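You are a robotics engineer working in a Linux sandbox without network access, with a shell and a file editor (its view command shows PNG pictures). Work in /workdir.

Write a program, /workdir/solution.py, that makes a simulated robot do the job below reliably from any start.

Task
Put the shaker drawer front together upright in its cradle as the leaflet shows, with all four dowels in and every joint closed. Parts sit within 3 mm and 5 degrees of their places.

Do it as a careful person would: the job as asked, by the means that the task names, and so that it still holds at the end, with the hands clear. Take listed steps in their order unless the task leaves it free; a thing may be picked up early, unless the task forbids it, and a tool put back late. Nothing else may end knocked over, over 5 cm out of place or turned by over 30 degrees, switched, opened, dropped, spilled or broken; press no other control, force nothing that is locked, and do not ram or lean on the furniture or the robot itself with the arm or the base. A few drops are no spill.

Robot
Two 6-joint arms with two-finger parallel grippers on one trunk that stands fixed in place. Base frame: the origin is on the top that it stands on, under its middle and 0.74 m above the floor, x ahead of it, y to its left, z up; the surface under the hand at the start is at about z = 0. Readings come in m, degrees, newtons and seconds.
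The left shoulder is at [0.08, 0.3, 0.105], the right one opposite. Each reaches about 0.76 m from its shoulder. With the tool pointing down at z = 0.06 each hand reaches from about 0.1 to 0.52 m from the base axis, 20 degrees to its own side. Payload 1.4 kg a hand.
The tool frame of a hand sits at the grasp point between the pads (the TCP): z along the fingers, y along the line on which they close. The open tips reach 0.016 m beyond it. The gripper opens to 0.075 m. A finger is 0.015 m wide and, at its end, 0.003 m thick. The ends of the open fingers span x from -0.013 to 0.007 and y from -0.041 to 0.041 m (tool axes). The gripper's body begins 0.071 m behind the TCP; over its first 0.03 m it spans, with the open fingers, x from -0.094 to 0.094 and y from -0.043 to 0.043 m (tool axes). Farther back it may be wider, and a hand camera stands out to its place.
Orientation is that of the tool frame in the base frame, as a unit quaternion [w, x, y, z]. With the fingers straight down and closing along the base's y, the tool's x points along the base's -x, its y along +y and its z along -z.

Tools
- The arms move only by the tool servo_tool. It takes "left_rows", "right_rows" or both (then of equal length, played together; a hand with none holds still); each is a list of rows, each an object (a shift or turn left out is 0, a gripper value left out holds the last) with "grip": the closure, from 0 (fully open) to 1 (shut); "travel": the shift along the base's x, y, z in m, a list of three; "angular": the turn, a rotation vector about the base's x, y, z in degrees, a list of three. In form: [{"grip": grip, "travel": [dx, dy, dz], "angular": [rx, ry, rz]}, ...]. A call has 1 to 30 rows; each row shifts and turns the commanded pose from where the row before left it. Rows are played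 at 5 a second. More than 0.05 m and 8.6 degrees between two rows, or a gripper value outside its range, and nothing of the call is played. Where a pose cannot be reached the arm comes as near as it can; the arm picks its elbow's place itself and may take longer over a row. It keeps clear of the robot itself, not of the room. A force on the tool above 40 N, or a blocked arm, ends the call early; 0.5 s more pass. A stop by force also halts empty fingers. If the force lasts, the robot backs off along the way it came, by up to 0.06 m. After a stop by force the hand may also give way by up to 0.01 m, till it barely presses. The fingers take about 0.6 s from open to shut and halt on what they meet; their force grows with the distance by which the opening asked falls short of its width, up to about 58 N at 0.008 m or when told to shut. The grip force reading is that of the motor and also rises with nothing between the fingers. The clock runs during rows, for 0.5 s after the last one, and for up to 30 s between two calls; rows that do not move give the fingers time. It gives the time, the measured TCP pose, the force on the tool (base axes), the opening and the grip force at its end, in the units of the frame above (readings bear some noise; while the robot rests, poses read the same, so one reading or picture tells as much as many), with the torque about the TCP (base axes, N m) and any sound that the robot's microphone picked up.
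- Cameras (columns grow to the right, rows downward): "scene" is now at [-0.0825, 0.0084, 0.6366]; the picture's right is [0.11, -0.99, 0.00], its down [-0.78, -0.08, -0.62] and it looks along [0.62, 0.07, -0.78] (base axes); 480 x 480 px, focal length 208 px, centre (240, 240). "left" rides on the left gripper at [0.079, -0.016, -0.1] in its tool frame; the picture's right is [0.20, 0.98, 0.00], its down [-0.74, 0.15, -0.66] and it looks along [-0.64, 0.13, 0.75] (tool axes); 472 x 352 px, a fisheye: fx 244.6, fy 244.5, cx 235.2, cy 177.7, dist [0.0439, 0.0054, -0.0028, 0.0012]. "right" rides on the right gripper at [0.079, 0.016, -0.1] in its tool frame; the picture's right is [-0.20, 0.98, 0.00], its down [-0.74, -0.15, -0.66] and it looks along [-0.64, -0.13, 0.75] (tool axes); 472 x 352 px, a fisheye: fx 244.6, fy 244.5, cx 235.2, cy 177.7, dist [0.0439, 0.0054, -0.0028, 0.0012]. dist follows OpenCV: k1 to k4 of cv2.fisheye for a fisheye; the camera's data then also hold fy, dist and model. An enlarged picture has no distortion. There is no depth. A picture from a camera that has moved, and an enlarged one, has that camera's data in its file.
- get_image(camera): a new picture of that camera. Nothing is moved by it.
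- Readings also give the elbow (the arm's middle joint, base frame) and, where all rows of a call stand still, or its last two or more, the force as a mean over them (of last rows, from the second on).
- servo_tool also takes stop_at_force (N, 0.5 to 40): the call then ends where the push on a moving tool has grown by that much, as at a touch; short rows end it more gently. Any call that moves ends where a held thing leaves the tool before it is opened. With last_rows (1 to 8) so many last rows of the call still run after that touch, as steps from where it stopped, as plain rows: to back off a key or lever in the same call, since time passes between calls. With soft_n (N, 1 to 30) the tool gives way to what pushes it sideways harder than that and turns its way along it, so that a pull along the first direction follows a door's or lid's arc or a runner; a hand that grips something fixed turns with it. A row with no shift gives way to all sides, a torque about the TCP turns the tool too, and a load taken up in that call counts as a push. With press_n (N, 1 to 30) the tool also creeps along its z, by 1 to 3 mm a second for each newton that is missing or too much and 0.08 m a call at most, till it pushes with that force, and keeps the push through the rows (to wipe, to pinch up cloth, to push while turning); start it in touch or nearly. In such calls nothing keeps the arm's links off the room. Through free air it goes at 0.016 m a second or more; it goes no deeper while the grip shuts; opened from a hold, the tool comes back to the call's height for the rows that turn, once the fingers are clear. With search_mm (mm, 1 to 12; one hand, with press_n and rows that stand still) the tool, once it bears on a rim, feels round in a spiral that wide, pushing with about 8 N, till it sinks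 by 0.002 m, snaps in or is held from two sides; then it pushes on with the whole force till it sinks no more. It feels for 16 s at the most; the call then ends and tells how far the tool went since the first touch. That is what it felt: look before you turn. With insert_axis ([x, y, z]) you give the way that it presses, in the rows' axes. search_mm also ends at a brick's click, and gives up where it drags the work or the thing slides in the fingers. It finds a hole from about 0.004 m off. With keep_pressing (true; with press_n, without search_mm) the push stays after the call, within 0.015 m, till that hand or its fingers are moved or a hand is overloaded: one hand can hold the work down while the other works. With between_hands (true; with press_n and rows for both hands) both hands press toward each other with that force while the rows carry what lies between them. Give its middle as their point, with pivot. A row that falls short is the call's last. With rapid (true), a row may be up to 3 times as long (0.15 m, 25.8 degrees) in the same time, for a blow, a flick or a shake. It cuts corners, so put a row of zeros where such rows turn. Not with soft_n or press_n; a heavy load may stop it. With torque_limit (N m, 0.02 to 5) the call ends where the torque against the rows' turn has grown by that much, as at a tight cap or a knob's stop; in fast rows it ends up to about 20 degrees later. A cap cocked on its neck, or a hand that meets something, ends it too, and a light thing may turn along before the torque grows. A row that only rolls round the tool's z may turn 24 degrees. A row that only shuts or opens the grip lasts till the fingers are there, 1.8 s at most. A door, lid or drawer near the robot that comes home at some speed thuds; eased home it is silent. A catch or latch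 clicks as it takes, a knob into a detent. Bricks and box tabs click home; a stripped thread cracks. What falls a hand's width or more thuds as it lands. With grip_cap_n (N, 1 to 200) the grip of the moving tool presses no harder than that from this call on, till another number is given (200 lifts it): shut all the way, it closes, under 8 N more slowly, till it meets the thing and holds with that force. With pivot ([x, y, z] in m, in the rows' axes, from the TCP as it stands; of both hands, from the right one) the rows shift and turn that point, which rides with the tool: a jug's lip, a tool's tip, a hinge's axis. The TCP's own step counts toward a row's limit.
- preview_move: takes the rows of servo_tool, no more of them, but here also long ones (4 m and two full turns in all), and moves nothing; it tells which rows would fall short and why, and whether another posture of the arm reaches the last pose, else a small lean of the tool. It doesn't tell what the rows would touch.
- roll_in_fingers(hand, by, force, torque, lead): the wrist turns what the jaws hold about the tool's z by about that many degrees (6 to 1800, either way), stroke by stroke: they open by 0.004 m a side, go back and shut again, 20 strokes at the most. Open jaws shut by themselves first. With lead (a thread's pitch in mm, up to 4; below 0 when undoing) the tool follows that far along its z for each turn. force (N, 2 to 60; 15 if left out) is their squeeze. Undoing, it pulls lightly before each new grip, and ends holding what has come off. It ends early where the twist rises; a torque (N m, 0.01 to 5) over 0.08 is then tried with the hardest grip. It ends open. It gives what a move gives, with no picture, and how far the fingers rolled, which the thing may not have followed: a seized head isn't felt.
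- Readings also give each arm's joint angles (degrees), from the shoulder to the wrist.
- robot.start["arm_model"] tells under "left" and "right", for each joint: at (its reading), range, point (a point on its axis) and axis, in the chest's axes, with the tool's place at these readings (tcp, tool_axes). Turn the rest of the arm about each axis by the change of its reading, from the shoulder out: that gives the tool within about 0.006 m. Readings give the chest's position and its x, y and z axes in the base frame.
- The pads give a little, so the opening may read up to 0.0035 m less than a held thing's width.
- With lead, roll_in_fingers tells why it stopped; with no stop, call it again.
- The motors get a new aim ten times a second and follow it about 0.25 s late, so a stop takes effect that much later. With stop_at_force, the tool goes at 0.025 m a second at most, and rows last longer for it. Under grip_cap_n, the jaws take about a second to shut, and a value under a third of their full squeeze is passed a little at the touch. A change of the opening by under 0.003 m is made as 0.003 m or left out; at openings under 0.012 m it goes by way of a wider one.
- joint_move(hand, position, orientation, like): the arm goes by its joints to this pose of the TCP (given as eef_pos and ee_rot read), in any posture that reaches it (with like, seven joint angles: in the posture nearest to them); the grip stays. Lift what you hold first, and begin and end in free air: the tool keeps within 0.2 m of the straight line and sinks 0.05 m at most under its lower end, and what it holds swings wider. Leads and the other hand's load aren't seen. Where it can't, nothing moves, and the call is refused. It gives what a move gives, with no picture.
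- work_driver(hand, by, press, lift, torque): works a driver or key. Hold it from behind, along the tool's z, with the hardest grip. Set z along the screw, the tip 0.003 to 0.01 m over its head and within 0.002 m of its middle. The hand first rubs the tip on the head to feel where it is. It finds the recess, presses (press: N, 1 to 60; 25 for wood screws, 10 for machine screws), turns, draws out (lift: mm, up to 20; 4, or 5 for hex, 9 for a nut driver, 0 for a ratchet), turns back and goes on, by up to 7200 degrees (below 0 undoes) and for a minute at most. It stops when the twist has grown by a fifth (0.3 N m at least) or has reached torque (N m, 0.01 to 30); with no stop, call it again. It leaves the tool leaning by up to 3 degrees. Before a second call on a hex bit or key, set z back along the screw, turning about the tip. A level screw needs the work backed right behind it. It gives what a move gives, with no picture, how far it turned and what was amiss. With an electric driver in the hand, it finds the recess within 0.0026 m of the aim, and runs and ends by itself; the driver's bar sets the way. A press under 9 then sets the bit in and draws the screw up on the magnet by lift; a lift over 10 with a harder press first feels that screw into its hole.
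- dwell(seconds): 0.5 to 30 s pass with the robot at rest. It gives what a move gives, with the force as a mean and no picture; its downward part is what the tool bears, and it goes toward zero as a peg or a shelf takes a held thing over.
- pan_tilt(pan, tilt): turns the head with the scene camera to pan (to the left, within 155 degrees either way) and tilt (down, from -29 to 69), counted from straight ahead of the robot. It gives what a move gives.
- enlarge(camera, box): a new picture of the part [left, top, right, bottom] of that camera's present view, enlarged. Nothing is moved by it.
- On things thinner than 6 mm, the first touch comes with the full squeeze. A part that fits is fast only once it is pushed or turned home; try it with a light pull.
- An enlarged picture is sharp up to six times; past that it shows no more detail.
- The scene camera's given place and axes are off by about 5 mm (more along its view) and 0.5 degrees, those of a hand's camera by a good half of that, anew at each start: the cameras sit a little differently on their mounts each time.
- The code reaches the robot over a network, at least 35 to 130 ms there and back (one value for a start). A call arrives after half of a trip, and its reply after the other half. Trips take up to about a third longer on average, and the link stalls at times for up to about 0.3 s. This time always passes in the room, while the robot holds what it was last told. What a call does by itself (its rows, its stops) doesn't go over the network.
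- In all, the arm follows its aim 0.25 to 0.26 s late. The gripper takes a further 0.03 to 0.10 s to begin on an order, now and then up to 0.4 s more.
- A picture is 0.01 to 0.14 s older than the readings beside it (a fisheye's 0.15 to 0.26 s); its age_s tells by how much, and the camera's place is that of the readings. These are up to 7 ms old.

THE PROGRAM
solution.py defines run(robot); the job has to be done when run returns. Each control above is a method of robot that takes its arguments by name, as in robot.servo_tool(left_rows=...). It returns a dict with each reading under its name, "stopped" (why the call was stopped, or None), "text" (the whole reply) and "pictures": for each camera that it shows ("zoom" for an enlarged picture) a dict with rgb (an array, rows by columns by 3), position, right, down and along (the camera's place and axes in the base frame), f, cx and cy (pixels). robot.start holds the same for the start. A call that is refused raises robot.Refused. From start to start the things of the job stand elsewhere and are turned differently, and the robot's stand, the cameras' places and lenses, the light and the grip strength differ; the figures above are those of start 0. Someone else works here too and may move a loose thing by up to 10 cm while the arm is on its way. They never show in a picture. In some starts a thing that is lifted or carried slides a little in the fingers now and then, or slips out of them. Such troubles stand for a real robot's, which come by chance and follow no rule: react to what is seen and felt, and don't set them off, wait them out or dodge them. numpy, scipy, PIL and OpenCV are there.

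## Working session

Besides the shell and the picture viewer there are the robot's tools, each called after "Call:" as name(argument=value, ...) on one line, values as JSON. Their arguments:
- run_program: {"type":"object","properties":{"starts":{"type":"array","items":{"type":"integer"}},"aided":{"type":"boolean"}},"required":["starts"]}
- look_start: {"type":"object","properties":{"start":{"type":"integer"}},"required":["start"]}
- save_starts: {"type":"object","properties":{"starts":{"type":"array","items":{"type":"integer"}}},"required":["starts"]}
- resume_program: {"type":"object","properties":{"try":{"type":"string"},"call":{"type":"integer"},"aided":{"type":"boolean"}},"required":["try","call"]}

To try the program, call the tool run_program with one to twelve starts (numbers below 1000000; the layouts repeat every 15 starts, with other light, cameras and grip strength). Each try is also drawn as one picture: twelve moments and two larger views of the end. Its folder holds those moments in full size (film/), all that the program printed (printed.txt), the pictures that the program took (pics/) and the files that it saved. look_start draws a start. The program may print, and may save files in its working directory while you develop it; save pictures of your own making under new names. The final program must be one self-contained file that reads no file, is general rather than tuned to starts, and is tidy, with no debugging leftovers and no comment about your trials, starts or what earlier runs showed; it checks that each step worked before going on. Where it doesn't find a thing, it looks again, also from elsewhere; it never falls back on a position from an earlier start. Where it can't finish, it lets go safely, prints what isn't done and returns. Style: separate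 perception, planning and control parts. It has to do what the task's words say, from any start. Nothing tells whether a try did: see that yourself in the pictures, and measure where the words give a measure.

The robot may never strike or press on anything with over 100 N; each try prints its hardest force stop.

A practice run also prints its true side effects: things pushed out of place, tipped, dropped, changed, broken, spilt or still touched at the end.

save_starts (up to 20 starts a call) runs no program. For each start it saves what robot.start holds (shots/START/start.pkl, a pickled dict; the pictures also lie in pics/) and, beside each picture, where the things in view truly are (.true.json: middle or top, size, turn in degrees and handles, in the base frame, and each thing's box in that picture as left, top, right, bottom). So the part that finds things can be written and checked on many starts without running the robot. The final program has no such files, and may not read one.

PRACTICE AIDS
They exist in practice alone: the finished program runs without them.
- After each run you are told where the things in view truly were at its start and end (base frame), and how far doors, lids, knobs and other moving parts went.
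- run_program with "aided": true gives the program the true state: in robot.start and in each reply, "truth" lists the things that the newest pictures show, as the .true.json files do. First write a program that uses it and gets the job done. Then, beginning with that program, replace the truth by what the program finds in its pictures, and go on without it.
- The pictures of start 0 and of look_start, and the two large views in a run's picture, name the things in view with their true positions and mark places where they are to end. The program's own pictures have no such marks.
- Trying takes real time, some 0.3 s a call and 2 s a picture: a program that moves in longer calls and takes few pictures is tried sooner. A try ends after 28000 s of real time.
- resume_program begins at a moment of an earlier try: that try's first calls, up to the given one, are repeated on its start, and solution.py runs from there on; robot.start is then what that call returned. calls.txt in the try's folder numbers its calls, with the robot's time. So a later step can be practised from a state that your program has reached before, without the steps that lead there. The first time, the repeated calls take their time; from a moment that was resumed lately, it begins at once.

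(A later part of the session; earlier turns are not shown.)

```bash
cd /workdir && sed -n 1,50p runs/027_start57/printed.txt | cut -c1-190
```

```text
drills {'lay': ['bottom rail', 'muntin']}
@2 stock
  moved rail [-9.5 -0.  -6.   0.   0.  -0. ]
  moved rail [-3.3 -0.  -7.2 -0.   0.  -0. ]
  moved rail [ 6.8  0.   8.9  0.   0.  -0. ]
  moved rail [ 5.4 -0.  -8.9 -0.   0.  -0. ]
  [11] fit | lea:0.71/106 cra:0.99/198 rai:0.79/233 rai:0.97/144 sti:0.98/63 pan:0.98/80 dow:0.93/113 sti:0.94/17 mun:0.91/22 sti:0.97/35 pan:0.94/30 pan:0.90/28 dow:0.66/31 dow:0.67/29 dow:
search scene ['leaflet', 'cradle', 'rail', 'rail', 'stile holder', 'panel holder', 'dowel holder'] not found []
stock 
Fitting the bottom rail.
== bottom rail right 2.35 [60. -0.  6.] 150 0.019
  [15] fit tool 14.7mm 2.50° ?stile holder:0.35 | lea:0.75/11 cra:0.83/35 rai:0.96/105 sti:0.64/13 fin:0.85/19 fin:0.65/19
  moved rail [17.  -0.   7.6  0.   0.6  0. ]
  [19] fit tool 1.8mm 0.22° ?stile holder:0.35 | cra:0.88/31 rai:0.97/208 sti:0.80/9
  moved rail [-4.3 -0.   7.2 -0.  -0.  -0. ]
  moved rail [-4.3  0.  -7.2 -0.   0.   0. ]
shut 0.0188 [-0.6 -1.8  0.1]
  [27] fit tool 1.6mm 0.18° ?stile holder:0.35 | cra:0.94/35 rai*:0.94/33
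DRILL lay
  moved rail [ 1.2  0.3 -3.5  0.  -2.3 -0.2]
  [30] fit tool 0.0mm 0.00° ?rail:0.46 ?stile holder:0.35 | 
push 2.0 F [ 1.4  0.  -0.8] off [ -6.3   1.2 -15.4]
  [33] ['heard: thud, thud']
Setback: laid down as a drill.
@34 stock
  [43] fit | lea:0.61/92 cra:0.98/124 rai:0.78/106 sti:0.99/74 pan:0.95/37 dow:0.92/51 sti:0.94/47 mun:0.93/57 sti:0.99/78 pan:0.91/21 pan:0.83/28 dow:0.57/13 dow:0.77/12 dow:0.55/10
  moved rail [29.5  0.  -0.  -0.   0.   0. ]
  [44] fit ?rail:0.48 | lea:0.66/92 cra:0.98/124 rai:0.80/144 sti:0.99/66 pan:0.95/36 dow:0.92/51 sti:0.96/45 mun:0.95/57 sti:0.99/78 pan:0.90/20 pan:0.83/28 dow:0.57/13 dow:0.77/12 dow:0.55
search scene ['rail'] not found []
stock 
Fitting the bottom rail.
== bottom rail right 2.77 [ 0.  0. -6.] 5 0.019
  [48] fit tool 6.6mm 1.32° ?rail:0.48 | lea:0.74/26 cra:0.95/57 rai:0.79/198 pan:0.92/48 dow:0.88/72 pan:0.57/22 dow:0.81/31 dow:0.60/19 dow:0.67/20 dow:0.63/18
  moved rail [ 5.   0.  12.   0.  -0.4 -0. ]
  moved rail [  5.6  -0.  -11.3   0.    0.    0. ]
  [51] fit tool 0.7mm 0.19° ?rail:0.48 | cra:0.94/16 rai:0.87/208 pan:0.96/23 dow:0.82/56 pan:0.80/9 dow:0.89/18 dow:0.71/20 dow:0.86/20 dow:0.71/20
  moved rail [ 2.5  0.  12.3  0.   1.  -0. ]
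  moved rail [  2.5  -0.  -13.   -0.   -0.7   0. ]
shut 0.0188 [0.9 0.8 0.5]
  [59] fit tool 0.5mm 0.24° ?rail:0.48 | cra:0.91/21 rai*:0.97/39 pan:0.96/22 dow:0.91/64 pan:0.91/10 dow:0.89/17 dow:0.81/20 dow:0.81/20 dow:0.76/20
@59 hand over from right
  [62] fit tool 0.7mm 0.16° ?rail:0.48 | 
  moved rail [ 2.6 -0.1  4.4 -0.1  1.  -0.1]
  [66] fit tool 12.3mm 3.97° tool 4.8mm 1.43° ?rail:0.48 | lea:0.60/71 cra:0.96/134 rai*:0.93/150 pan:0.67/11 pan:0.62/15 fin:0.68/62 fin:0.82/55
  [69] fit tool 0.9mm 0.34° tool 0.6mm 0.12° ?rail:0.48 | lea:0.96/67 cra:0.97/125 rai*:0.90/256 pan:0.60/24 pan:0.75/15
shut 0.0188 [-0.6 -0.2  0. ]
  [80] fit tool 3.0mm 0.77° ?rail:0.48 | lea:0.95/21 rai*:0.86/80 rai:0.55/10 pan:0.91/10 pan:0.68/18 pan:0.74/18
  [85] fit tool 8.5mm 1.69° ?rail:0.48 | lea:0.84/56 cra:0.97/114 rai*:0.94/216 rai:0.55/10 dow:0.90/9
  [92] fit tool 0.4mm 0.28° ?rail:0.48 | lea:0.82/61 cra:0.99/212 rai*:0.99/229 pan:0.98/41 dow:0.98/44 pan:0.61/22 dow:0.80/24 pan:0.84/18
look [ 0.1 -0.1 11.3  0.  -1.2  9.5] h [33.2 31.6] lean [ 0.   0.3 -0.2] F [ 1.5 -1.8 -1.4]
```

```bash
cd /workdir; ls; wc -l src/*.py; cat build.py; cat solution.py; cat dev/cfg.json
```

```text
__pycache__
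b5
bak
build.py
dev
final.py
mont.py
pics
runs
shots
solution.py
src
start0
view
   339 src/a_geometry.py
   380 src/b_edges.py
   118 src/c_search.py
   367 src/d_world.py
   153 src/e_space.py
   237 src/f2_planner.py
   181 src/f_plans.py
   222 src/g_arms.py
   164 src/h_eyes.py
   521 src/i_job.py
  2682 total
"""Concatenates src/*.py into final.py"""
import re
ORDER='a_geometry b_edges c_search d_world e_space f_plans f2_planner g_arms h_eyes i_job'.split()
parts=[re.sub(r'^from \w+ import \*\n','',open(f'/workdir/src/{n}.py').read()).strip('\n') for n in ORDER]
open('/workdir/final.py','w').write('\n\n\n'.join(parts)+'\n')
import sys; sys.path[:0]=['/workdir/dev','/workdir/src']
import harness as H, drills
def body(job,fresh,cfg):
    drills.install(job.eyes.robot,cfg)
    if fresh: job.hands.raise_arms()
    job.work(); job.wind_up()
    print('RESULT',list(job.faults()),'setbacks',job.setbacks,'mendings',[s.mendings for s in job.slots],'tries',[[g.tries for g in s.gates] for s in job.slots])
def run(robot): H.session(robot,body)
{"verbose":1,"drills":{"56":{"lay":["first lower dowel","first stile"]},"57":{"lay":["bottom rail","muntin"]},"58":{"lay":["first upper dowel","top rail"]},
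"59":{"shift":["bottom rail","first lower dowel","first stile","first panel","top rail"]},"60":{"shift":["second lower dowel","muntin","second panel","second upper dowel","top rail"]}}}
```

```bash
cd /workdir; cat src/a_geometry.py src/b_edges.py
```

```text
"""Assembles a shaker drawer front upright in its cradle.

The file has four parts: geometry (poses, part drawings, arm kinematics), perception (finding and
measuring parts in pictures), planning (grasps and free paths) and control (moves and job steps).
"""
import collections
import contextlib
import copy
import itertools
import math

import cv2
import numpy as np
from scipy import ndimage
from scipy.spatial import ConvexHull, cKDTree
from scipy.spatial.transform import Rotation

MM = 0.001
DEG = math.pi / 180
HANDS = ("left", "right")
UP = np.array([0.0, 0.0, 1.0])
STEP_UNITS = np.repeat([MM, DEG], 3)


# ======================================================================================
# Geometry: poses
# ======================================================================================

def unit(v):
    return v / np.linalg.norm(v, axis=-1, keepdims=True)


def rotation(vector):
    x, y, z = vector
    angle = math.sqrt(x * x + y * y + z * z)
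    if angle < 1e-12:
        return np.eye(3)
    k = np.array([[0, -z, y], [z, 0, -x], [-y, x, 0]]) / angle
    return np.eye(3) + math.sin(angle) * k + (1 - math.cos(angle)) * (k @ k)


def rotation_vector(R):
    return Rotation.from_matrix(R).as_rotvec()


def pose(R=None, p=None):
    T = np.eye(4)
    if R is not None:
        T[:3, :3] = R
    if p is not None:
        T[:3, 3] = p
    return T


def shift(x=0.0, y=0.0, z=0.0):
    return pose(None, (x, y, z))


def turn(x=0.0, y=0.0, z=0.0):
    return pose(rotation((x, y, z)))


def inverse(T):
    return pose(T[:3, :3].T, -T[:3, :3].T @ T[:3, 3])


def transform(T, points):
    return np.asarray(points) @ T[:3, :3].T + T[:3, 3]


def placed(poses, points):
    """The points as each of several poses carries them."""
    return points @ poses[:, :3, :3].transpose(0, 2, 1) + poses[:, None, :3, 3]


def nudged(T, step):
    """T moved by a (shift, rotation vector) step that is given in its own axes."""
    return T @ pose(rotation(step[3:]), step[:3])


def step_between(A, B):
    """The step for which nudged(A, step) is B."""
    D = inverse(A) @ B
    return np.r_[D[:3, 3], rotation_vector(D[:3, :3])]


def blend(A, B, share):
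    return nudged(A, step_between(A, B) * share)


def heading(T):
    return math.atan2(T[1, 0], T[0, 0])


def lean(T):
    """Angle between the z axis of T and the vertical."""
    return math.acos(min(1.0, max(-1.0, T[2, 2])))


def flat_pose(x, y, yaw, z=0.0):
    return shift(x, y, z) @ turn(z=yaw)


# ======================================================================================
# Geometry: solids and the drawings of the parts (drawn in mm, kept in m)
# ======================================================================================

class Solid:
    """A convex piece of one material: its corners, face planes and edges."""

    def __init__(self, corners, material):
        corners = np.asarray(corners, float)
        hull = ConvexHull(corners)
        _, first, face_of = np.unique(np.round(hull.equations * [1, 1, 1, 100], 4) + 0.0, axis=0,
                                      return_index=True, return_inverse=True)
        self.material = material
        self.corners = corners[hull.vertices]
        self.triangles = corners[hull.simplices]
        self.planes = hull.equations[first]
        ends, normals = [], []
        for i, (triangle, neighbours) in enumerate(zip(hull.simplices, hull.neighbors)):
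            for k, j in enumerate(neighbours):
                if j > i and face_of[i] != face_of[j]:
                    ends.append(corners[np.delete(triangle, k)])
                    normals.append([hull.equations[i, :3], hull.equations[j, :3]])
        self.edges = np.array(ends)
        self.edge_normals = np.array(normals)
        self.centre = (self.corners.min(0) + self.corners.max(0)) / 2
        self.half = self.corners.max(0) - self.centre
        self.radius = np.linalg.norm(self.corners - self.centre, axis=1).max()


class Shape:
    """Convex solids, the rims of the holes that are bored in them, and by how much their edges are rounded."""

    def __init__(self, solids, rims=(), rounding=0.0):
        self.solids, self.rounding = solids, rounding
        self.corners = np.vstack([s.corners for s in solids])
        self.low, self.high = self.corners.min(0), self.corners.max(0)
        self.material = solids[0].material
        self.edges = np.concatenate([s.edges for s in solids] + [r[0] for r in rims])
        self.edge_normals = np.concatenate([s.edge_normals for s in solids] + [r[1] for r in rims])
        self.is_rim = np.arange(len(self.edges)) >= sum(len(s.edges) for s in solids)
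        self.is_short = np.linalg.norm(self.edges[:, 0] - self.edges[:, 1], axis=1) < 3 * MM
        self._skins = {}

    def skin(self, spacing):
        """Points all over the surface, about `spacing` apart."""
        if spacing not in self._skins:
            points = [self.corners]
            for a, b, c in np.concatenate([s.triangles for s in self.solids]):
                n = math.ceil(2 * max(np.linalg.norm(v) for v in (b - a, c - a, c - b)) / spacing)
                u, v = np.array([(i, j) for i in range(n + 1) for j in range(n + 1 - i)]).T[..., None] / n
                points.append(a + u * (b - a) + v * (c - a))
            points = np.vstack(points)
            tree, taken, kept = cKDTree(points), np.zeros(len(points), bool), []
            for i, point in enumerate(points):
                if not taken[i]:
                    kept.append(point)
                    taken[tree.query_ball_point(point, 0.75 * spacing)] = True
            self._skins[spacing] = np.array(kept)
        return self._skins[spacing]


def box_corners(xs, ys, zs):
    return np.array(list(itertools.product(xs, ys, zs)), float) * MM


def box(xs, ys, zs, material):
    return Solid(box_corners(xs, ys, zs), material)


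def loft(material, *layers):
    """The convex solid through rectangular layers, each given as (xs, ys, zs)."""
    return Solid(np.vstack([box_corners(*layer) for layer in layers]), material)


def ring(x, y, z, radius, count=20):
    a = np.arange(count) * 2 * math.pi / count
    return np.c_[x + radius * np.cos(a), y + radius * np.sin(a), np.full(count, z)] * MM


def hole_rim(x, z, facing, groove=0.0):
    points = ring(x, 0, z, 5.06, 24)
    edges = np.stack([points, np.roll(points, -1, 0)], 1)
    edges = edges[np.abs(edges.mean(1)[:, 1]) > groove * MM]
    inward = unit(np.array([x, 0, z]) * MM - edges.mean(1))
    return edges, np.stack([np.tile([0, 0, facing], (len(edges), 1)), inward], 1)


def tenon(x0, x1, end):
    return loft("wood", ((x0, x1), (-2.9, 2.9), (end * 45, end * 52)),
                ((x0 + 0.9, x1 - 0.9), (-2.0, 2.0), (end * 53,)))


SIDES = (-1, 1)
CRADLE_FLOOR = 11.8


def draw_cradle():
    solids = [box((-215, 215), (-40, 40), (0, CRADLE_FLOOR), "brown")]
    for e in SIDES:
        solids += [loft("brown", ((e * 85, e * 155), (f * 9.9, f * 27.8), (CRADLE_FLOOR, 29.6)),
                        ((e * 85, e * 155), (f * 12.9, f * 27.8), (33.6,))) for f in SIDES]
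        solids.append(loft("brown", ((e * 190.8, e * 208.8), (-25, 25), (CRADLE_FLOOR, 29.6)),
                           ((e * 193.8, e * 208.8), (-25, 25), (33.6,))))
    return Shape(solids)


def draw_rail():
    lips = [box((-190, 190), (f * 3.3, f * 9.5), (16, 25), "wood") for f in SIDES]
    return Shape([box((-190, 190), (-9.5, 9.5), (-25, 16), "wood")] + lips,
                 [hole_rim(e * 165, 25, 1, groove=3.6) for e in SIDES])


def draw_stile():
    lips = [box((16, 25), (f * 3.3, f * 9.5), (-45, 45), "wood") for f in SIDES]
    tenons = [tenon(x0, x1, e) for e in SIDES for x0, x1 in ((-25, -7.5), (7.5, 15.5))]
    return Shape([box((-25, 16), (-9.5, 9.5), (-45, 45), "wood")] + lips + tenons,
                 [hole_rim(0, e * 45, e) for e in SIDES])


def draw_muntin():
    lips = [box((e * 11, e * 20), (f * 3.3, f * 9.5), (-45, 45), "wood") for e in SIDES for f in SIDES]
    return Shape([box((-11, 11), (-9.5, 9.5), (-45, 45), "wood")] + lips + [tenon(-10.3, 10.3, e) for e in SIDES])


def draw_finger(side):
    """One finger, with its pad on y = 0."""
    knee = [(3.2, 0, -16), (3.2, 7.1, -16), (-30, 0, -16), (-28, 6, -16)]
    tip = [(3.2, 0, 10.5), (2.8, 2.6, 10.8), (-8, 0, 10.5), (-8, 2.6, 10.8)]
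    root = [(4.5, 2.5, -52), (5, 22.5, -52), (-58, 2, -52), (-58, 22.5, -52)]
    return Shape([Solid(np.array(corners) * [1, side, 1] * MM, "robot") for corners in (tip + knee, knee + root)]
                 + [loft("robot", ((-62, 5), (side * 2.5, side * 22.5), (-52,)),
                         ((-92, 8), (side * 4, side * 24), (-60, -75)))])


CRADLE, RAIL, STILE, MUNTIN = draw_cradle(), draw_rail(), draw_stile(), draw_muntin()
PANEL = Shape([box((-68.3, 68.3), (-2.9, 2.9), (-53, 53), "panel")], rounding=0.8 * MM)
DOWEL = Shape([Solid(np.vstack([ring(0, 0, e * z, r) for e in SIDES for z, r in ((16.95, 4.76), (19.05, 3.3))]),
                     "dowel")])
STILE_HOLDER = Shape([box((-125, 125), (-35, 35), (0, 19), "brown")])
PANEL_HOLDER = Shape([box((-80, 80), (-65, 65), (0, 25), "brown")])
DOWEL_HOLDER = Shape([box((-80, 80), (-30, 30), (0, 19), "brown")])
LEAFLET = Shape([box((-210, 210), (-1, 1), (-151, 151), "paper")])
FINGERS = {side: draw_finger(side) for side in SIDES}
PALM = Shape([box((-94, 14), (-46, 46), (-95, -71), "robot"), box((-76, -12), (-32, 32), (-200, -95), "robot")])


# ======================================================================================
# Geometry: the kinematics of an arm
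# ======================================================================================

def about(axis, angles):
    """Rotation matrices about the x (0), y (1) or z (2) axis for an array of angles."""
    R = np.zeros(np.shape(angles) + (3, 3))
    i, j = (axis + 1) % 3, (axis + 2) % 3
    R[..., axis, axis] = 1
    R[..., i, i] = R[..., j, j] = np.cos(angles)
    R[..., j, i] = np.sin(angles)
    R[..., i, j] = -R[..., j, i]
    return R


class Chain:
    """Closed-form kinematics. The joints are swing, shoulder, elbow, wrist pitch, wrist yaw and roll."""

    def __init__(self, model, chest):
        points, at = np.array(model["point"]) + chest, np.radians(model["at"])
        roll_axis = unit(np.array(model["axis"][6]))
        wrist = points[6] + roll_axis * ((points[5] - points[6]) @ roll_axis)
        forearm = points[4] - points[3]
        self.base = np.r_[points[0][:2], points[1][2]]
        self.shoulder_offset = np.linalg.norm(points[1] - self.base)
        self.lengths = np.linalg.norm([points[3] - points[1], forearm, wrist - points[4]], axis=1)
        self.elbow_kink = at[1] + at[3] - math.acos(unit(forearm)[2])
        self.tool = np.array(model["tool_axes"]) @ (np.array(model["tcp"]) + chest - wrist) * [1, 0, 1]
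        limits = np.radians(model["range"])[[0, 1, 3, 4, 5, 6]]
        limits[0] = np.array([-1, 1]) * np.abs(limits[0]).min()
        limits[4] -= limits[4].mean()
        self.low, self.high = limits.T

    def pitches(self, q):
        """How far each of the three links leans out from the vertical."""
        return np.stack([q[..., 1], q[..., 1] + q[..., 2] - self.elbow_kink, q[..., 1:4].sum(-1)], -1)

    def joints_at(self, q):
        """Places of the shoulder, the elbow and the two wrist joints."""
        pitch, start = self.pitches(q), np.zeros(q.shape[:-1] + (1,))
        out = np.concatenate([start, self.lengths * np.sin(pitch)], -1).cumsum(-1) + self.shoulder_offset
        up = np.concatenate([start, self.lengths * np.cos(pitch)], -1).cumsum(-1)
        return self.base + np.stack([out * np.cos(q[..., :1]), out * np.sin(q[..., :1]), up], -1)

    def forward(self, q):
        R = about(2, q[..., 0]) @ about(1, q[..., 1:4].sum(-1)) @ about(0, -q[..., 4]) @ about(2, q[..., 5])
        T = np.zeros(q.shape[:-1] + (4, 4))
        T[..., :3, :3], T[..., :3, 3], T[..., 3, 3] = R, self.joints_at(q)[..., 3, :] + R @ self.tool, 1
        return T

    def solve(self, T):
        """Joint angles for tool poses; their margin is negative where a pose is out of reach."""
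        R = T[..., :3, :3]
        wrist = T[..., :3, 3] - R @ self.tool - self.base
        swing = np.arctan2(wrist[..., 1], wrist[..., 0])
        local = about(2, -swing) @ R
        pitch = np.arctan2(local[..., 0, 2], local[..., 2, 2]) % (2 * math.pi)
        yaw = np.arcsin(np.clip(local[..., 1, 2], -1, 1))
        roll = np.arctan2(local[..., 1, 0], local[..., 1, 1])
        upper, fore, link = self.lengths
        out = np.hypot(wrist[..., 0], wrist[..., 1]) - self.shoulder_offset - link * np.sin(pitch)
        up = wrist[..., 2] - link * np.cos(pitch)
        cosine = (out ** 2 + up ** 2 - upper ** 2 - fore ** 2) / (2 * upper * fore)
        bend = np.arccos(np.clip(cosine, -1, 1))
        shoulder = np.arctan2(out, up) - np.arctan2(fore * np.sin(bend), upper + fore * np.cos(bend))
        elbow = bend + self.elbow_kink
        return np.stack([swing, shoulder, elbow, pitch - shoulder - elbow, yaw, roll], -1)

    def jacobian(self, q):
        """Steps of the tool, in its own axes, per radian of each joint."""
        T = self.forward(q)
        return np.array([step_between(T, moved) for moved in self.forward(q + 1e-5 * np.eye(6))]).T / 1e-5

    def weight_torques(self, q):
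        """About how hard the arm's own weight turns each joint, in N m."""
        postures = q + 1e-4 * np.vstack([np.zeros(6), np.eye(6)])
        gripper = self.forward(postures)[:, 2] @ [-0.035, 0.0, -0.1, 1.0]
        energy = self.joints_at(postures)[..., 2] @ [0.0, 10.0, 8.0, 4.0] + 7.0 * gripper
        return (energy[0] - energy[1:]) / 1e-4

    def force_torques(self, q, force, point=(0.0, 0.0, 0.0)):
        """How hard a force, in the world's axes, on a point of the tool turns each joint, in N m."""
        work = (self.forward(q + 1e-4 * np.vstack([np.zeros(6), np.eye(6)]))[:, :3] @ np.r_[point, 1.0]) @ force
        return (work[1:] - work[0]) / 1e-4

    def margin(self, q):
        """Angle left to the nearest joint limit, or to a stretched, a locked or a leaned-back posture."""
        wrist_out = np.sin(self.pitches(q)) @ self.lengths + self.shoulder_offset
        return np.minimum.reduce([np.minimum(q - self.low, self.high - q).min(-1), 80 * DEG - np.abs(q[..., 4]),
                                  (q[..., 2] - self.elbow_kink - 12 * DEG) / 2, (wrist_out - 0.05) / 0.2])
from a_geometry import *
# ======================================================================================
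# Perception: pictures, and fitting the drawings to the edges in them
# ======================================================================================

# A tint is log red/green, log blue/green and, with little weight, log brightness. These are the
# tints of each material's upright and level faces, less that of the table.
TINTS = {"table": ((0.0, 0.0, -0.08), (0.0, 0.0, 0.0)),
         "wood": ((0.28, -0.17, 0.0), (0.21, -0.05, 0.12)),
         "brown": ((0.38, -0.18, -0.14), (0.38, -0.13, -0.03)),
< truncated lines 350-460 >
...  hit = (enter < np.where(slope > 0, reach, np.inf).min(1)) & (enter > 0) & (enter < distance[near])
            rays = near[hit]
            distance[rays], material[rays], owner[rays] = enter[hit], MATERIALS.index(solid.material), index
            normal[rays] = solid.planes[face[hit], :3] @ T[:3, :3].T
    return distance, material, normal, owner


class Outline:
    """Points on those edges of a body that a picture should show, and the change of tint across each.

    A point is clear where that change is large, and plain where it is small or where anything may lie behind."""

    def __init__(self, picture, body, scene, spacing=7.0, gap=2.5):
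        self.picture, self.body = picture, body
        eye = picture.frame.T[:3, 3]
        points, tangents, edge, share = self._spread(body.shape, transform(inverse(body.T), eye), spacing)
        self.points, self.tangents, self.edge, self.share = points, tangents, edge, share
        self.contrast, self.trust = np.zeros((len(points), 3)), np.ones(len(points))
        self.is_clear = self.is_plain = np.zeros(len(points), bool)
        pixels, normals = self.in_picture()
        inside = picture.contains(pixels, 4.0) & (self.local()[:, 2] > 0.02)
        self._keep(inside)
        pixels, normals = pixels[inside], normals[inside]
        if not len(pixels):
            return
        offsets = np.array([-gap, -0.3, 0.0, 0.3, gap])
        probes = pixels[:, None] + offsets[:, None] * normals[:, None]
        rays = picture.rays(probes.reshape(-1, 2))
        distance, material, surface, _ = (a.reshape((len(pixels), 5) + a.shape[1:]) for a in cast(eye, rays, scene))
        hits = rays.reshape(-1, 5, 3) * distance[..., None]

        def same_face(i, j):
            return ((material[:, i] == material[:, j]) & ((surface[:, i] * surface[:, j]).sum(1) > 0.9)
                    & (np.abs(((hits[:, i] - hits[:, j]) * surface[:, i]).sum(1)) < 0.5 * MM))

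        seen = distance[:, 2] > np.linalg.norm(self.local(), axis=1) - 0.3 * MM
        distinct = ~same_face(1, 3) | body.shape.is_rim[self.edge]
        is_round = material == MATERIALS.index("dowel")
        alone = ((same_face(0, 1) | is_round[:, :2].all(1)) & (same_face(3, 4) | is_round[:, 3:].all(1)))
        boundary = (material[:, 1] != material[:, 3]) & (material[:, 0] == material[:, 1]) & (material[:, 3] == material[:, 4])
        tints = TINT_TABLE[material, (surface[..., 2] > 0.6).astype(int)]
        self.contrast = (tints[:, 3] - tints[:, 1]) * (material[:, 3] != material[:, 1])[:, None]
        self.trust = np.where(alone, 1.0, 0.15)
        is_tinted = np.linalg.norm(self.contrast, axis=1) > CLEAR_CUT
        self.is_clear = is_tinted & (material != ROOM).all(1)
        self.is_plain = ~is_tinted | (np.isin(material, (PAPER, ROOM)).any(1) & (body.shape is not LEAFLET))
        unscreened = (material != ROBOT).all(1) | ((body.shape.material == "robot") & boundary)
        self._keep(seen & distinct & (alone | boundary) & unscreened)

    def _spread(self, shape, eye, spacing):
        ends, normals = shape.edges, shape.edge_normals
        facing = np.einsum("ekj,ej->ek", normals, eye - ends.mean(1)) > 0
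        sharp = (((normals[:, 0] * normals[:, 1]).sum(1) < 0.82)
                 & (shape.rounding * self.picture.focal[0] < 2 * np.linalg.norm(eye - ends.mean(1), axis=1)))
        wanted = np.where(shape.is_rim, facing[:, 0], (facing[:, 0] != facing[:, 1]) | (facing.all(1) & sharp))
        edge = np.flatnonzero(wanted)
        a, b = ends[edge, 0], ends[edge, 1]
        span = np.arccos(np.clip((unit(a - eye) * unit(b - eye)).sum(1), -1, 1)) * self.picture.focal[0]
        counts = np.where(span > 1.0, np.clip(np.maximum(span / spacing, np.minimum(span / 3, 4)), 1, 300), 0).astype(int)
        share = np.concatenate([(np.arange(n) + 0.5) / n for n in counts] + [[]])
        edge = np.repeat(edge, counts)
        a, b = ends[edge, 0], ends[edge, 1]
        return a + share[:, None] * (b - a), unit(b - a), edge, share

    def _keep(self, mask):
        for name in ("points", "tangents", "edge", "share", "contrast", "trust", "is_clear", "is_plain"):
            setattr(self, name, getattr(self, name)[mask])

    def local(self):
        return transform(inverse(self.picture.frame.T) @ self.body.T, self.points)

    def in_picture(self):
        """Where the points fall in the picture, and the edge normals there."""
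        relative = inverse(self.picture.frame.T) @ self.body.T
        local = transform(relative, self.points)
        pixels = self.picture.pixels(local)
        along = self.picture.pixels(local + 1e-4 * self.tangents @ relative[:3, :3].T) - pixels
        return pixels, unit(np.c_[-along[:, 1], along[:, 0]] + 1e-12)

    def match(self, reach):
        """Looks across each point, up to `reach` pixels away, for the edge that it stands for."""
        pixels, normals = self.in_picture()
        self.normals, self.found, self.weight = normals, pixels, np.zeros(len(pixels))
        if not len(pixels):
            return
        stride, blur = (0.5, 0.6) if reach < 7 else (1.0, 1.2)
        offsets = np.arange(-math.ceil(reach / stride) - 3, math.ceil(reach / stride) + 4) * stride
        sideways = np.c_[normals[:, 1], -normals[:, 0]][:, None] * 1.5
        line = pixels[:, None] + offsets[:, None] * normals[:, None]
        profile = sum(self.picture.colours(line + k * sideways, blur) for k in (-1, 0, 1)) / 3
        before, after = profile[:, :-4], profile[:, 4:]
        offsets = offsets[2:-2]
        strength = np.linalg.norm(after - before, axis=2)
        size = np.linalg.norm(self.contrast, axis=1, keepdims=True)
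        agreement = ((tint_of(after) - tint_of(before)) * self.contrast[:, None]).sum(2) / np.maximum(size, CLEAR_CUT) ** 2
        relative = strength / (np.linalg.norm(after + before, axis=2) / 2 + 40)
        merit = np.maximum(np.clip(agreement / 0.35, 0, 1) * (size > CLEAR_CUT),
                           0.6 * np.clip(relative / 0.09, 0, 1) * self.is_plain[:, None] * (reach < 7))
        peak = np.zeros_like(strength, bool)
        peak[:, 1:-1] = (strength[:, 1:-1] >= strength[:, :-2]) & (strength[:, 1:-1] > strength[:, 2:])
        merit = merit * peak * (relative > 0.025) * self.picture.contains(line[:, 2:-2], 1.5)
        best = (merit * np.sqrt(relative) * np.exp(-0.5 * (offsets / (0.7 * reach)) ** 2))[:, 1:-1].argmax(1) + 1
        rows = np.arange(len(pixels))
        left, middle, right = (strength[rows, best + k] for k in (-1, 0, 1))
        vertex = np.clip(0.5 * (left - right) / np.minimum(left - 2 * middle + right, -1e-6), -0.5, 0.5)
        self.found = pixels + (offsets[best] + vertex * stride)[:, None] * normals
        self.weight = np.where(merit[rows, best] > 0.25, merit[rows, best], 0.0) * (self.trust if reach < 7 else 1.0)

    def merits(self, poses):
        """Roughly how many of the points lie on an edge of the picture with the body in each of these poses."""
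        picture = self.picture
        gap = max(2.5, 1.2 * MM * picture.focal[0] / np.median(np.linalg.norm(self.local(), axis=1)))
        pixels, across = picture.project(placed(poses, self.points)), gap * self.in_picture()[1]
        before, after = (picture.colours(pixels + e * across, round(gap / 1.6)) for e in SIDES)
        size = np.maximum(np.linalg.norm(self.contrast, axis=1), CLEAR_CUT)
        agreement = ((tint_of(after) - tint_of(before)) * self.contrast).sum(2) / size ** 2
        relative = np.linalg.norm(after - before, axis=2) / (np.linalg.norm(after + before, axis=2) / 2 + 40)
        merit = np.maximum(np.where(self.is_clear, np.clip(agreement / 0.7, -1, 1), 0.0),
                           np.where(self.is_plain, 0.5 * np.clip(relative / 0.15, 0, 1), -1.0))
        return (merit * picture.contains(pixels)).sum(1)

    def misses(self):
        return ((self.picture.pixels(self.local()) - self.found) * self.normals).sum(1)

    def slopes(self):
        """How the misses change with a step of the camera's frame and of the body's frame."""
        local = self.local()
        base = self.picture.pixels(local)
        gradient = np.stack([((self.picture.pixels(local + 1e-6 * axis) - base) * self.normals).sum(1) / 1e-6
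                             for axis in np.eye(3)], 1)
        in_frame = gradient @ (inverse(self.picture.frame.T) @ self.body.frame.T)[:3, :3]
        on_frame = transform(self.body.offset, self.points)
        return -np.c_[gradient, np.cross(local, gradient)], np.c_[in_frame, np.cross(on_frame, in_frame)]

    def variances(self):
        """Variance of each miss. The points of one edge share the drawing's error, so they count less."""
        group = np.where(self.body.shape.is_short[self.edge], 0, self.edge + 1)
        fellows = np.bincount(group)[group]
        drawing = 0.1 * MM * self.picture.focal[0] / np.linalg.norm(self.local(), axis=1)
        return 0.4 ** 2 + 0.5 * fellows * (0.25 ** 2 + drawing ** 2)

    def hits(self):
        """Which points have an edge of the picture right under them."""
        return (self.weight > 0) & (np.abs(self.misses()) < 1.2)


def spread(shifts, turns):
    """Covariance of a pose from standard deviations in mm and degrees, along and about its own axes."""
    return np.diag(np.r_[np.broadcast_to(shifts, 3) * MM, np.broadcast_to(turns, 3) * DEG] ** 2)


def carried(T):
    """Matrix that turns a step of one frame into the step of a frame that rides on it at T."""
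    Rt = T[:3, :3].T
    return np.block([[Rt, Rt @ np.cross(np.eye(3), T[:3, 3]).T], [np.zeros((3, 3)), Rt]])


class Tie:
    """The belief that a frame stands at `expected`, in the axes of the frame `base` or of the world."""

    def __init__(self, frame, covariance, base=None, expected=None):
        self.frame, self.base, self.information = frame, base, np.linalg.inv(covariance)
        self.expected = self.actual() if expected is None else expected

    def actual(self):
        return self.frame.T if self.base is None else inverse(self.base.T) @ self.frame.T


class Fit:
    """Moves the tied frames until the outlines of the bodies lie on the edges in the pictures."""

    def __init__(self, views, scene, ties):
        self.views, self.scene, self.ties = views, scene, ties
        self.frames = list(dict.fromkeys(tie.frame for tie in ties))
        self.outlines, self.information = [], None

    def run(self, reaches=(14, 8, 5, 3, 2)):
        for reach in reaches:
            outlines = (Outline(picture, body, self.scene) for picture, bodies in self.views for body in bodies)
            self.outlines = [outline for outline in outlines if len(outline.points)]
            for outline in self.outlines:
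                outline.match(reach)
            for _ in range(3):
                self._improve(max(reach / 2.5, 0.8))
        return self

    def _columns(self, count, *slopes):
        J = np.zeros((count, 6 * len(self.frames)))
        for frame, slope in slopes:
            if frame in self.frames:
                first = 6 * self.frames.index(frame)
                J[:, first:first + 6] += slope
        return J

    def _improve(self, tolerance):
        H, g = 0.0, 0.0
        for tie in self.ties:
            J = self._columns(6, (tie.frame, np.eye(6)), (tie.base, -carried(tie.actual())))
            H = H + J.T @ tie.information @ J
            g = g - J.T @ tie.information @ step_between(tie.expected, tie.actual())
        for outline in self.outlines:
            misses = outline.misses()
            weight = outline.weight / (1 + (misses / tolerance) ** 2) ** 2 / outline.variances()
            J = self._columns(len(misses), *zip((outline.picture.frame, outline.body.frame), outline.slopes()))
            H, g = H + J.T @ (J * weight[:, None]), g - J.T @ (weight * misses)
        self.information = H
        for frame, step in zip(self.frames, np.linalg.solve(H, g).reshape(-1, 6)):
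            frame.T = nudged(frame.T, step)

    def covariance(self, frame, base=None):
        """Uncertainty of a frame, in the world or as seen from another frame."""
        relative = frame.T if base is None else inverse(base.T) @ frame.T
        J = self._columns(6, (frame, np.eye(6)), (base, -carried(relative)))
        return J @ np.linalg.solve(self.information, J.T)

    def support(self, body=None, picture=None):
        """The share of the clear-cut edge points that were found, and their number."""
        hits = [o.hits()[o.is_clear] for o in self.outlines if body in (None, o.body) and picture in (None, o.picture)]
        hits = np.concatenate(hits + [[]])
        return hits.sum() / (len(hits) + 1), len(hits)

    def evidence(self):
        """Edge points that were found, less those that were not."""
        return sum((o.trust * np.where(o.hits(), np.minimum(o.weight / o.trust / 0.6, 1.0), -0.7)).sum()
                   for o in self.outlines)


def best_shift(picture, bodies, scene, reach):
    """The bodies' middle in the picture, and the shift in pixels that lays their outlines best on its edges."""
    pixels, normals, contrast = np.zeros((0, 2)), np.zeros((0, 2)), np.zeros((0, 3))
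    for outline in (Outline(picture, body, scene) for body in bodies):
        if len(outline.points):
            pixels, normals, contrast = (np.vstack([old, new[outline.is_clear]]) for old, new in zip(
                (pixels, normals, contrast), outline.in_picture() + (outline.contrast,)))
    if len(pixels) < 8:
        return picture.centre, np.zeros(2)
    steps = np.arange(-reach, reach + 1, 2.0)
    shifts = np.stack(np.meshgrid(steps, steps), -1).reshape(-1, 2)
    at, across = pixels[:, None] + shifts, 3 * normals[:, None]
    change = tint_of(picture.colours(at + across, 2.0)) - tint_of(picture.colours(at - across, 2.0))
    agreement = (change * contrast[:, None]).sum(2) / (contrast ** 2).sum(1)[:, None]
    merit = (np.clip(agreement, -0.7, 0.7) * picture.contains(at)).mean(0)
    return pixels.mean(0), shifts[(merit - 0.03 * (shifts ** 2).sum(1) / reach ** 2).argmax()]


def mosaic(wide, tiles, scale):
    """One picture, `scale` times the size of the wide one, with the enlarged tiles pasted in."""
    data = dict(wide, f=wide["f"] * scale, cx=wide["cx"] * scale, cy=wide["cy"] * scale)
    data["rgb"] = cv2.resize(np.asarray(wide["rgb"]), None, fx=scale, fy=scale, interpolation=cv2.INTER_CUBIC)
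    for tile in tiles:
        k = data["f"] / tile["f"]
        placing = np.array([[k, 0, data["cx"] - 0.5 - k * (tile["cx"] - 0.5)],
                            [0, k, data["cy"] - 0.5 - k * (tile["cy"] - 0.5)]])
        pasted = data["rgb"].copy()
        cv2.warpAffine(np.asarray(tile["rgb"]), placing, pasted.shape[1::-1], pasted, cv2.INTER_LINEAR,
                       cv2.BORDER_TRANSPARENT)
        covered = (pasted != data["rgb"]).any(2)
        exposure = data["rgb"][covered].mean(0) / pasted[covered].mean(0)
        data["rgb"][covered] = np.minimum(pasted[covered] * exposure + 0.5, 255)
    return data
```

```bash
cd /workdir; sed -n 1,125p src/b_edges.py; cat src/c_search.py
```

```text
from a_geometry import *
# ======================================================================================
# Perception: pictures, and fitting the drawings to the edges in them
# ======================================================================================

# A tint is log red/green, log blue/green and, with little weight, log brightness. These are the
# tints of each material's upright and level faces, less that of the table.
TINTS = {"table": ((0.0, 0.0, -0.08), (0.0, 0.0, 0.0)),
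         "wood": ((0.28, -0.17, 0.0), (0.21, -0.05, 0.12)),
         "brown": ((0.38, -0.18, -0.14), (0.38, -0.13, -0.03)),
         "dowel": ((0.51, -0.37, -0.06), (0.38, -0.18, 0.08)),
         "panel": ((0.18, 0.06, -0.04), (0.17, 0.06, 0.05)),
         "paper": ((0.16, 0.06, 0.06), (0.16, 0.06, 0.11)),
         "robot": ((0.17, 0.08, -0.2), (0.17, 0.08, -0.15)),
         "room": ((0.17, 0.06, 0.03), (0.17, 0.06, 0.03))}
MATERIALS = list(TINTS)
TINT_TABLE = np.array(list(TINTS.values()))
CLEAR_CUT = 0.09  # the least change of tint by which an edge is known from a shadow
TABLE, PAPER, ROBOT, ROOM = (MATERIALS.index(name) for name in ("table", "paper", "robot", "room"))


class Frame:
    """A pose that a fit may change."""

    def __init__(self, T):
        self.T = np.array(T)


class Body:
    """A shape that rides on a frame."""

    def __init__(self, name, shape, frame, offset=None):
        self.name, self.shape, self.frame = name, shape, frame
        self.offset = np.eye(4) if offset is None else offset

    @property
    def T(self):
        return self.frame.T @ self.offset

    def corners(self):
        return transform(self.T, self.shape.corners)


class Picture:
    """An image with its lens model; `frame` is the pose of the camera that took it."""

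    def __init__(self, data, frame=None):
        self.rgb = np.asarray(data["rgb"])
        self.height, self.width = self.rgb.shape[:2]
        self.focal = np.array([data["f"], data.get("fy", data["f"])], float)
        self.fisheye = np.array(data["dist"], float) if data.get("model") == "fisheye" else None
        self.centre = np.array([data["cx"], data["cy"]], float)
        axes = np.array([data["right"], data["down"], data["along"]], float).T
        self.given = pose(Rotation.from_matrix(axes).as_matrix(), data["position"])
        self.frame = frame or Frame(self.given)
        self._smoothed = {}

    def _bend(self, angle):
        return angle * np.polyval(np.r_[self.fisheye[::-1], 1.0], angle ** 2)

    def pixels(self, local):
        """Pixel coordinates of points in the camera's own axes."""
        if self.fisheye is None:
            return self.centre + self.focal * local[..., :2] / np.maximum(local[..., 2:], 1e-4)
        across = np.maximum(np.linalg.norm(local[..., :2], axis=-1, keepdims=True), 1e-9)
        return self.centre + self.focal * local[..., :2] / across * self._bend(np.arctan2(across, local[..., 2:]))

    def project(self, points):
        return self.pixels(transform(inverse(self.frame.T), points))

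    def rays(self, pixels):
        """Unit directions, in the world's axes, that the pixels look along."""
        xy = (pixels - self.centre) / self.focal
        if self.fisheye is None:
            local = unit(np.c_[xy, np.ones(len(xy))])
        else:
            bent = np.maximum(np.linalg.norm(xy, axis=1, keepdims=True), 1e-9)
            angle = bent.copy()
            for _ in range(6):
                angle *= bent / self._bend(angle)
            local = np.c_[xy / bent * np.sin(angle), np.cos(angle)]
        return local @ self.frame.T[:3, :3].T

    def contains(self, pixels, border=0.0):
        return np.all((pixels > border) & (pixels < np.array([self.width, self.height]) - border), axis=-1)

    def colours(self, pixels, blur=0.7):
        """Smoothed colour at the pixels (any leading shape)."""
        if blur not in self._smoothed:
            self._smoothed[blur] = cv2.GaussianBlur(self.rgb.astype(np.float32), (0, 0), blur)
        at = (pixels - 0.5).astype(np.float32)
        at = at.reshape(len(at), -1, 2)
        found = cv2.remap(self._smoothed[blur], at[..., 0], at[..., 1], cv2.INTER_CUBIC,
                          borderMode=cv2.BORDER_REPLICATE)
        return np.maximum(found, 0).reshape(pixels.shape[:-1] + (3,))


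def tint_of(colours):
    logs = np.log(colours + 6.0)
    return np.stack([logs[..., 0] - logs[..., 1], logs[..., 2] - logs[..., 1], 0.2 * logs[..., 1]], -1)


def cast(origin, directions, bodies):
    """What each ray meets first: distance, material, surface normal and index of the body."""
    count = len(directions)
    distance, material, owner = np.full(count, 9.0), np.full(count, ROOM), np.full(count, -1)
    normal = np.tile(UP, (count, 1))
    for index, body in enumerate(bodies):
        T = body.T
        start, along = transform(inverse(T), origin), directions @ T[:3, :3]
        for solid in body.shape.solids:
            to_centre = solid.centre - start
            near = np.flatnonzero(to_centre @ to_centre - (along @ to_centre) ** 2 < solid.radius ** 2)
            if not len(near):
                continue
            slope = along[near] @ solid.planes[:, :3].T
            slope[np.abs(slope) < 1e-12] = 1e-12
            reach = -(solid.planes[:, :3] @ start + solid.planes[:, 3]) / slope
            entering = np.where(slope < 0, reach, -np.inf)
            face, enter = entering.argmax(1), entering.max(1)
            hit = (enter < np.where(slope > 0, reach, np.inf).min(1)) & (enter > 0) & (enter < distance[near])
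            rays = near[hit]
            distance[rays], material[rays], owner[rays] = enter[hit], MATERIALS.index(solid.material), index
            normal[rays] = solid.planes[face[hit], :3] @ T[:3, :3].T
    return distance, material, normal, owner
from b_edges import *
# ======================================================================================
# Perception: searching the table for things whose place is not known
# ======================================================================================

WORK_AREA = np.array([[-0.3, -1.1], [0.95, 1.1]])
TINT_SPREAD = np.array([0.04, 0.05, 0.06], np.float32)


def grid_over(area, spacing):
    xs, ys = (np.arange(low, high, spacing) for low, high in area.T)
    return np.stack(np.meshgrid(xs, ys, indexing="ij"), -1)


class TableMap:
    """How likely each pixel of a picture is to show each material, and how far the table reaches."""

    def __init__(self, picture, table=None):
        self.picture = picture
        tints = tint_of(cv2.GaussianBlur(picture.rgb.astype(np.float32), (0, 0), 1.0))
        grid = grid_over(WORK_AREA, 0.01)
        grid = np.dstack([grid, np.zeros(grid.shape[:2])])
        samples = self._lookup(tints, grid[(grid[..., 0] > 0.1) & (np.abs(grid[..., 1]) < 0.5)], np.nan)
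        tints -= np.median(samples[samples[:, 0] < np.nanpercentile(samples[:, 0], 20) + 0.06], axis=0)
        distances = np.array([np.min([(((tints - tint) / TINT_SPREAD) ** 2).sum(-1) for tint in pair], axis=0)
                              for pair in TINT_TABLE[:ROOM].astype(np.float32)])
        distances[TABLE] *= 0.4
        likelihood = np.exp(-0.5 * (distances - distances.min(0)))
        self.maps = dict(zip(MATERIALS, likelihood ** 2), table=likelihood[TABLE] / likelihood.sum(0))
        self.maps["panel"] = self.maps["paper"] = np.maximum(self.maps["panel"], self.maps["paper"])
        self.table = self._bounds(grid) if table is None else table
        on_table = self._table_mask()
        for material in ("wood", "brown", "dowel", "panel"):
            self.maps[material] = self.maps[material] * on_table

    def _bounds(self, grid):
        patches, _ = ndimage.label(ndimage.binary_opening(self.at("table", grid) > 0.5, np.ones((3, 3))))
        top = grid[(patches > 0) & (np.bincount(patches.ravel())[patches] > 60)][:, :2]
        return np.percentile(top, (0.5, 99.5), axis=0) + [[-0.01], [0.01]]

    def _table_mask(self):
        columns, rows = np.meshgrid(np.arange(self.picture.width), np.arange(self.picture.height))
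        rays, eye = self.picture.rays(np.c_[columns.ravel(), rows.ravel()] + 0.5), self.picture.frame.T[:3, 3]
        hits = eye[:2] + rays[:, :2] * eye[2] / np.maximum(-rays[:, 2:], 1e-6)
        return ((hits > self.table[0]) & (hits < self.table[1])).all(1).reshape(rows.shape)

    def _lookup(self, image, points, outside):
        pixels = self.picture.project(points)
        inside = self.picture.contains(pixels)
        columns, rows = np.moveaxis(np.where(inside[..., None], pixels, 0).astype(int), -1, 0)
        values = image[rows, columns]
        values[~inside] = outside
        return values

    def at(self, material, points):
        return self._lookup(self.maps[material], points, 0.0)

    def explain(self, shape, T):
        """Takes the pixels of a known thing out of the search."""
        pixels = self.picture.project(transform(T, shape.skin(0.03)))
        outline = cv2.convexHull((pixels - 0.5).round().astype(np.int32))
        for material, likelihood in self.maps.items():
            if material != "table":
                cv2.fillConvexPoly(likelihood, outline, 0.0)

    def merits(self, shape, attitude, places):
        """How well the box around a shape matches the picture at each (x, y, yaw), from 0 to 1."""
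        middle, half = (shape.low + shape.high) / 2, (shape.high - shape.low) / 2
        signs, faces, lengths = [], [], []
        for axis, a, b in itertools.product(range(3), SIDES, SIDES):
            count = 1 + int(half[axis] / 0.035)
            for along in (np.arange(count) + 0.5) / count * 2 - 1:
                signs.append(np.roll([along, a, b], axis))
                faces.append(((axis + 1) % 3 + 3 * (a > 0), (axis + 2) % 3 + 3 * (b > 0)))
                lengths.append(half[axis] / count)
        signs, faces = np.array(signs), np.array(faces)
        yaws = about(2, places[:, 2])
        R = yaws @ attitude[:3, :3]
        centres = yaws @ transform(attitude, middle) + places * [1, 1, 0]
        eye = np.einsum("nji,nj->ni", R, self.picture.frame.T[:3, 3] - centres)
        facing = np.c_[eye < -half, eye > half]
        weights = (facing[:, faces[:, 0]] != facing[:, faces[:, 1]]) * lengths

        def seen(material, points):
            return self.at(material, centres[:, None] + points @ R.transpose(0, 2, 1))

        inner, outer = signs * np.maximum(half - 4 * MM, 0.3 * half), signs * (half + 6 * MM)
        rim = seen(shape.material, inner) * (1 - seen(shape.material, outer)) * (0.4 + 0.6 * seen("table", outer))
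        filled = seen(shape.material, inner[::3] * 0.5).mean(1)
        return 0.8 * (rim * weights).sum(1) / weights.sum(1) + 0.2 * filled

    def find(self, shape, attitude, contents, yaws):
        """The best pose on the table, and its merit, for a shape that rests in the given attitude.

        `contents` lists what stands in it, as shapes with their poses in the shape's axes."""
        def merits_of(places):
            own = np.concatenate([self.merits(shape, attitude, chunk)
                                  for chunk in np.array_split(places, len(places) // 4000 + 1)])
            best = np.argsort(-own)[:3000]
            if contents:
                held = np.mean([self.merits(part, attitude @ at, places[best]) for part, at in contents], axis=0)
                return places[best], np.sqrt(own[best] * held)
            return places[best], own[best]

        size = np.linalg.norm(shape.high - shape.low)
        spacing, turn_step = np.clip(size / 25, 3 * MM, 12 * MM), min(0.025 / size, 15 * DEG)
        grid = grid_over(self.table + [[0.03], [-0.03]], spacing).reshape(-1, 2)
        middle = np.c_[grid, np.full(len(grid), transform(attitude, (shape.low + shape.high) / 2)[2])]
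        likely = sum(self.at(material, middle) for material in {shape.material, *(p.material for p, _ in contents)})
        grid = grid[likely > 0.4]
        if not len(grid):
            return attitude, 0.0
        places, merits = merits_of(np.vstack([np.c_[grid, np.full(len(grid), yaw)]
                                              for yaw in np.arange(*yaws, turn_step)]))
        steps = np.array(list(itertools.product((-1, 0, 1), repeat=3))) * (spacing, spacing, turn_step)
        for scale in (0.5, 0.3, 0.15):
            places, merits = merits_of((places[np.argsort(-merits)[:25], None] + scale * steps).reshape(-1, 3))
        return flat_pose(*places[merits.argmax()]) @ attitude, merits.max()
```

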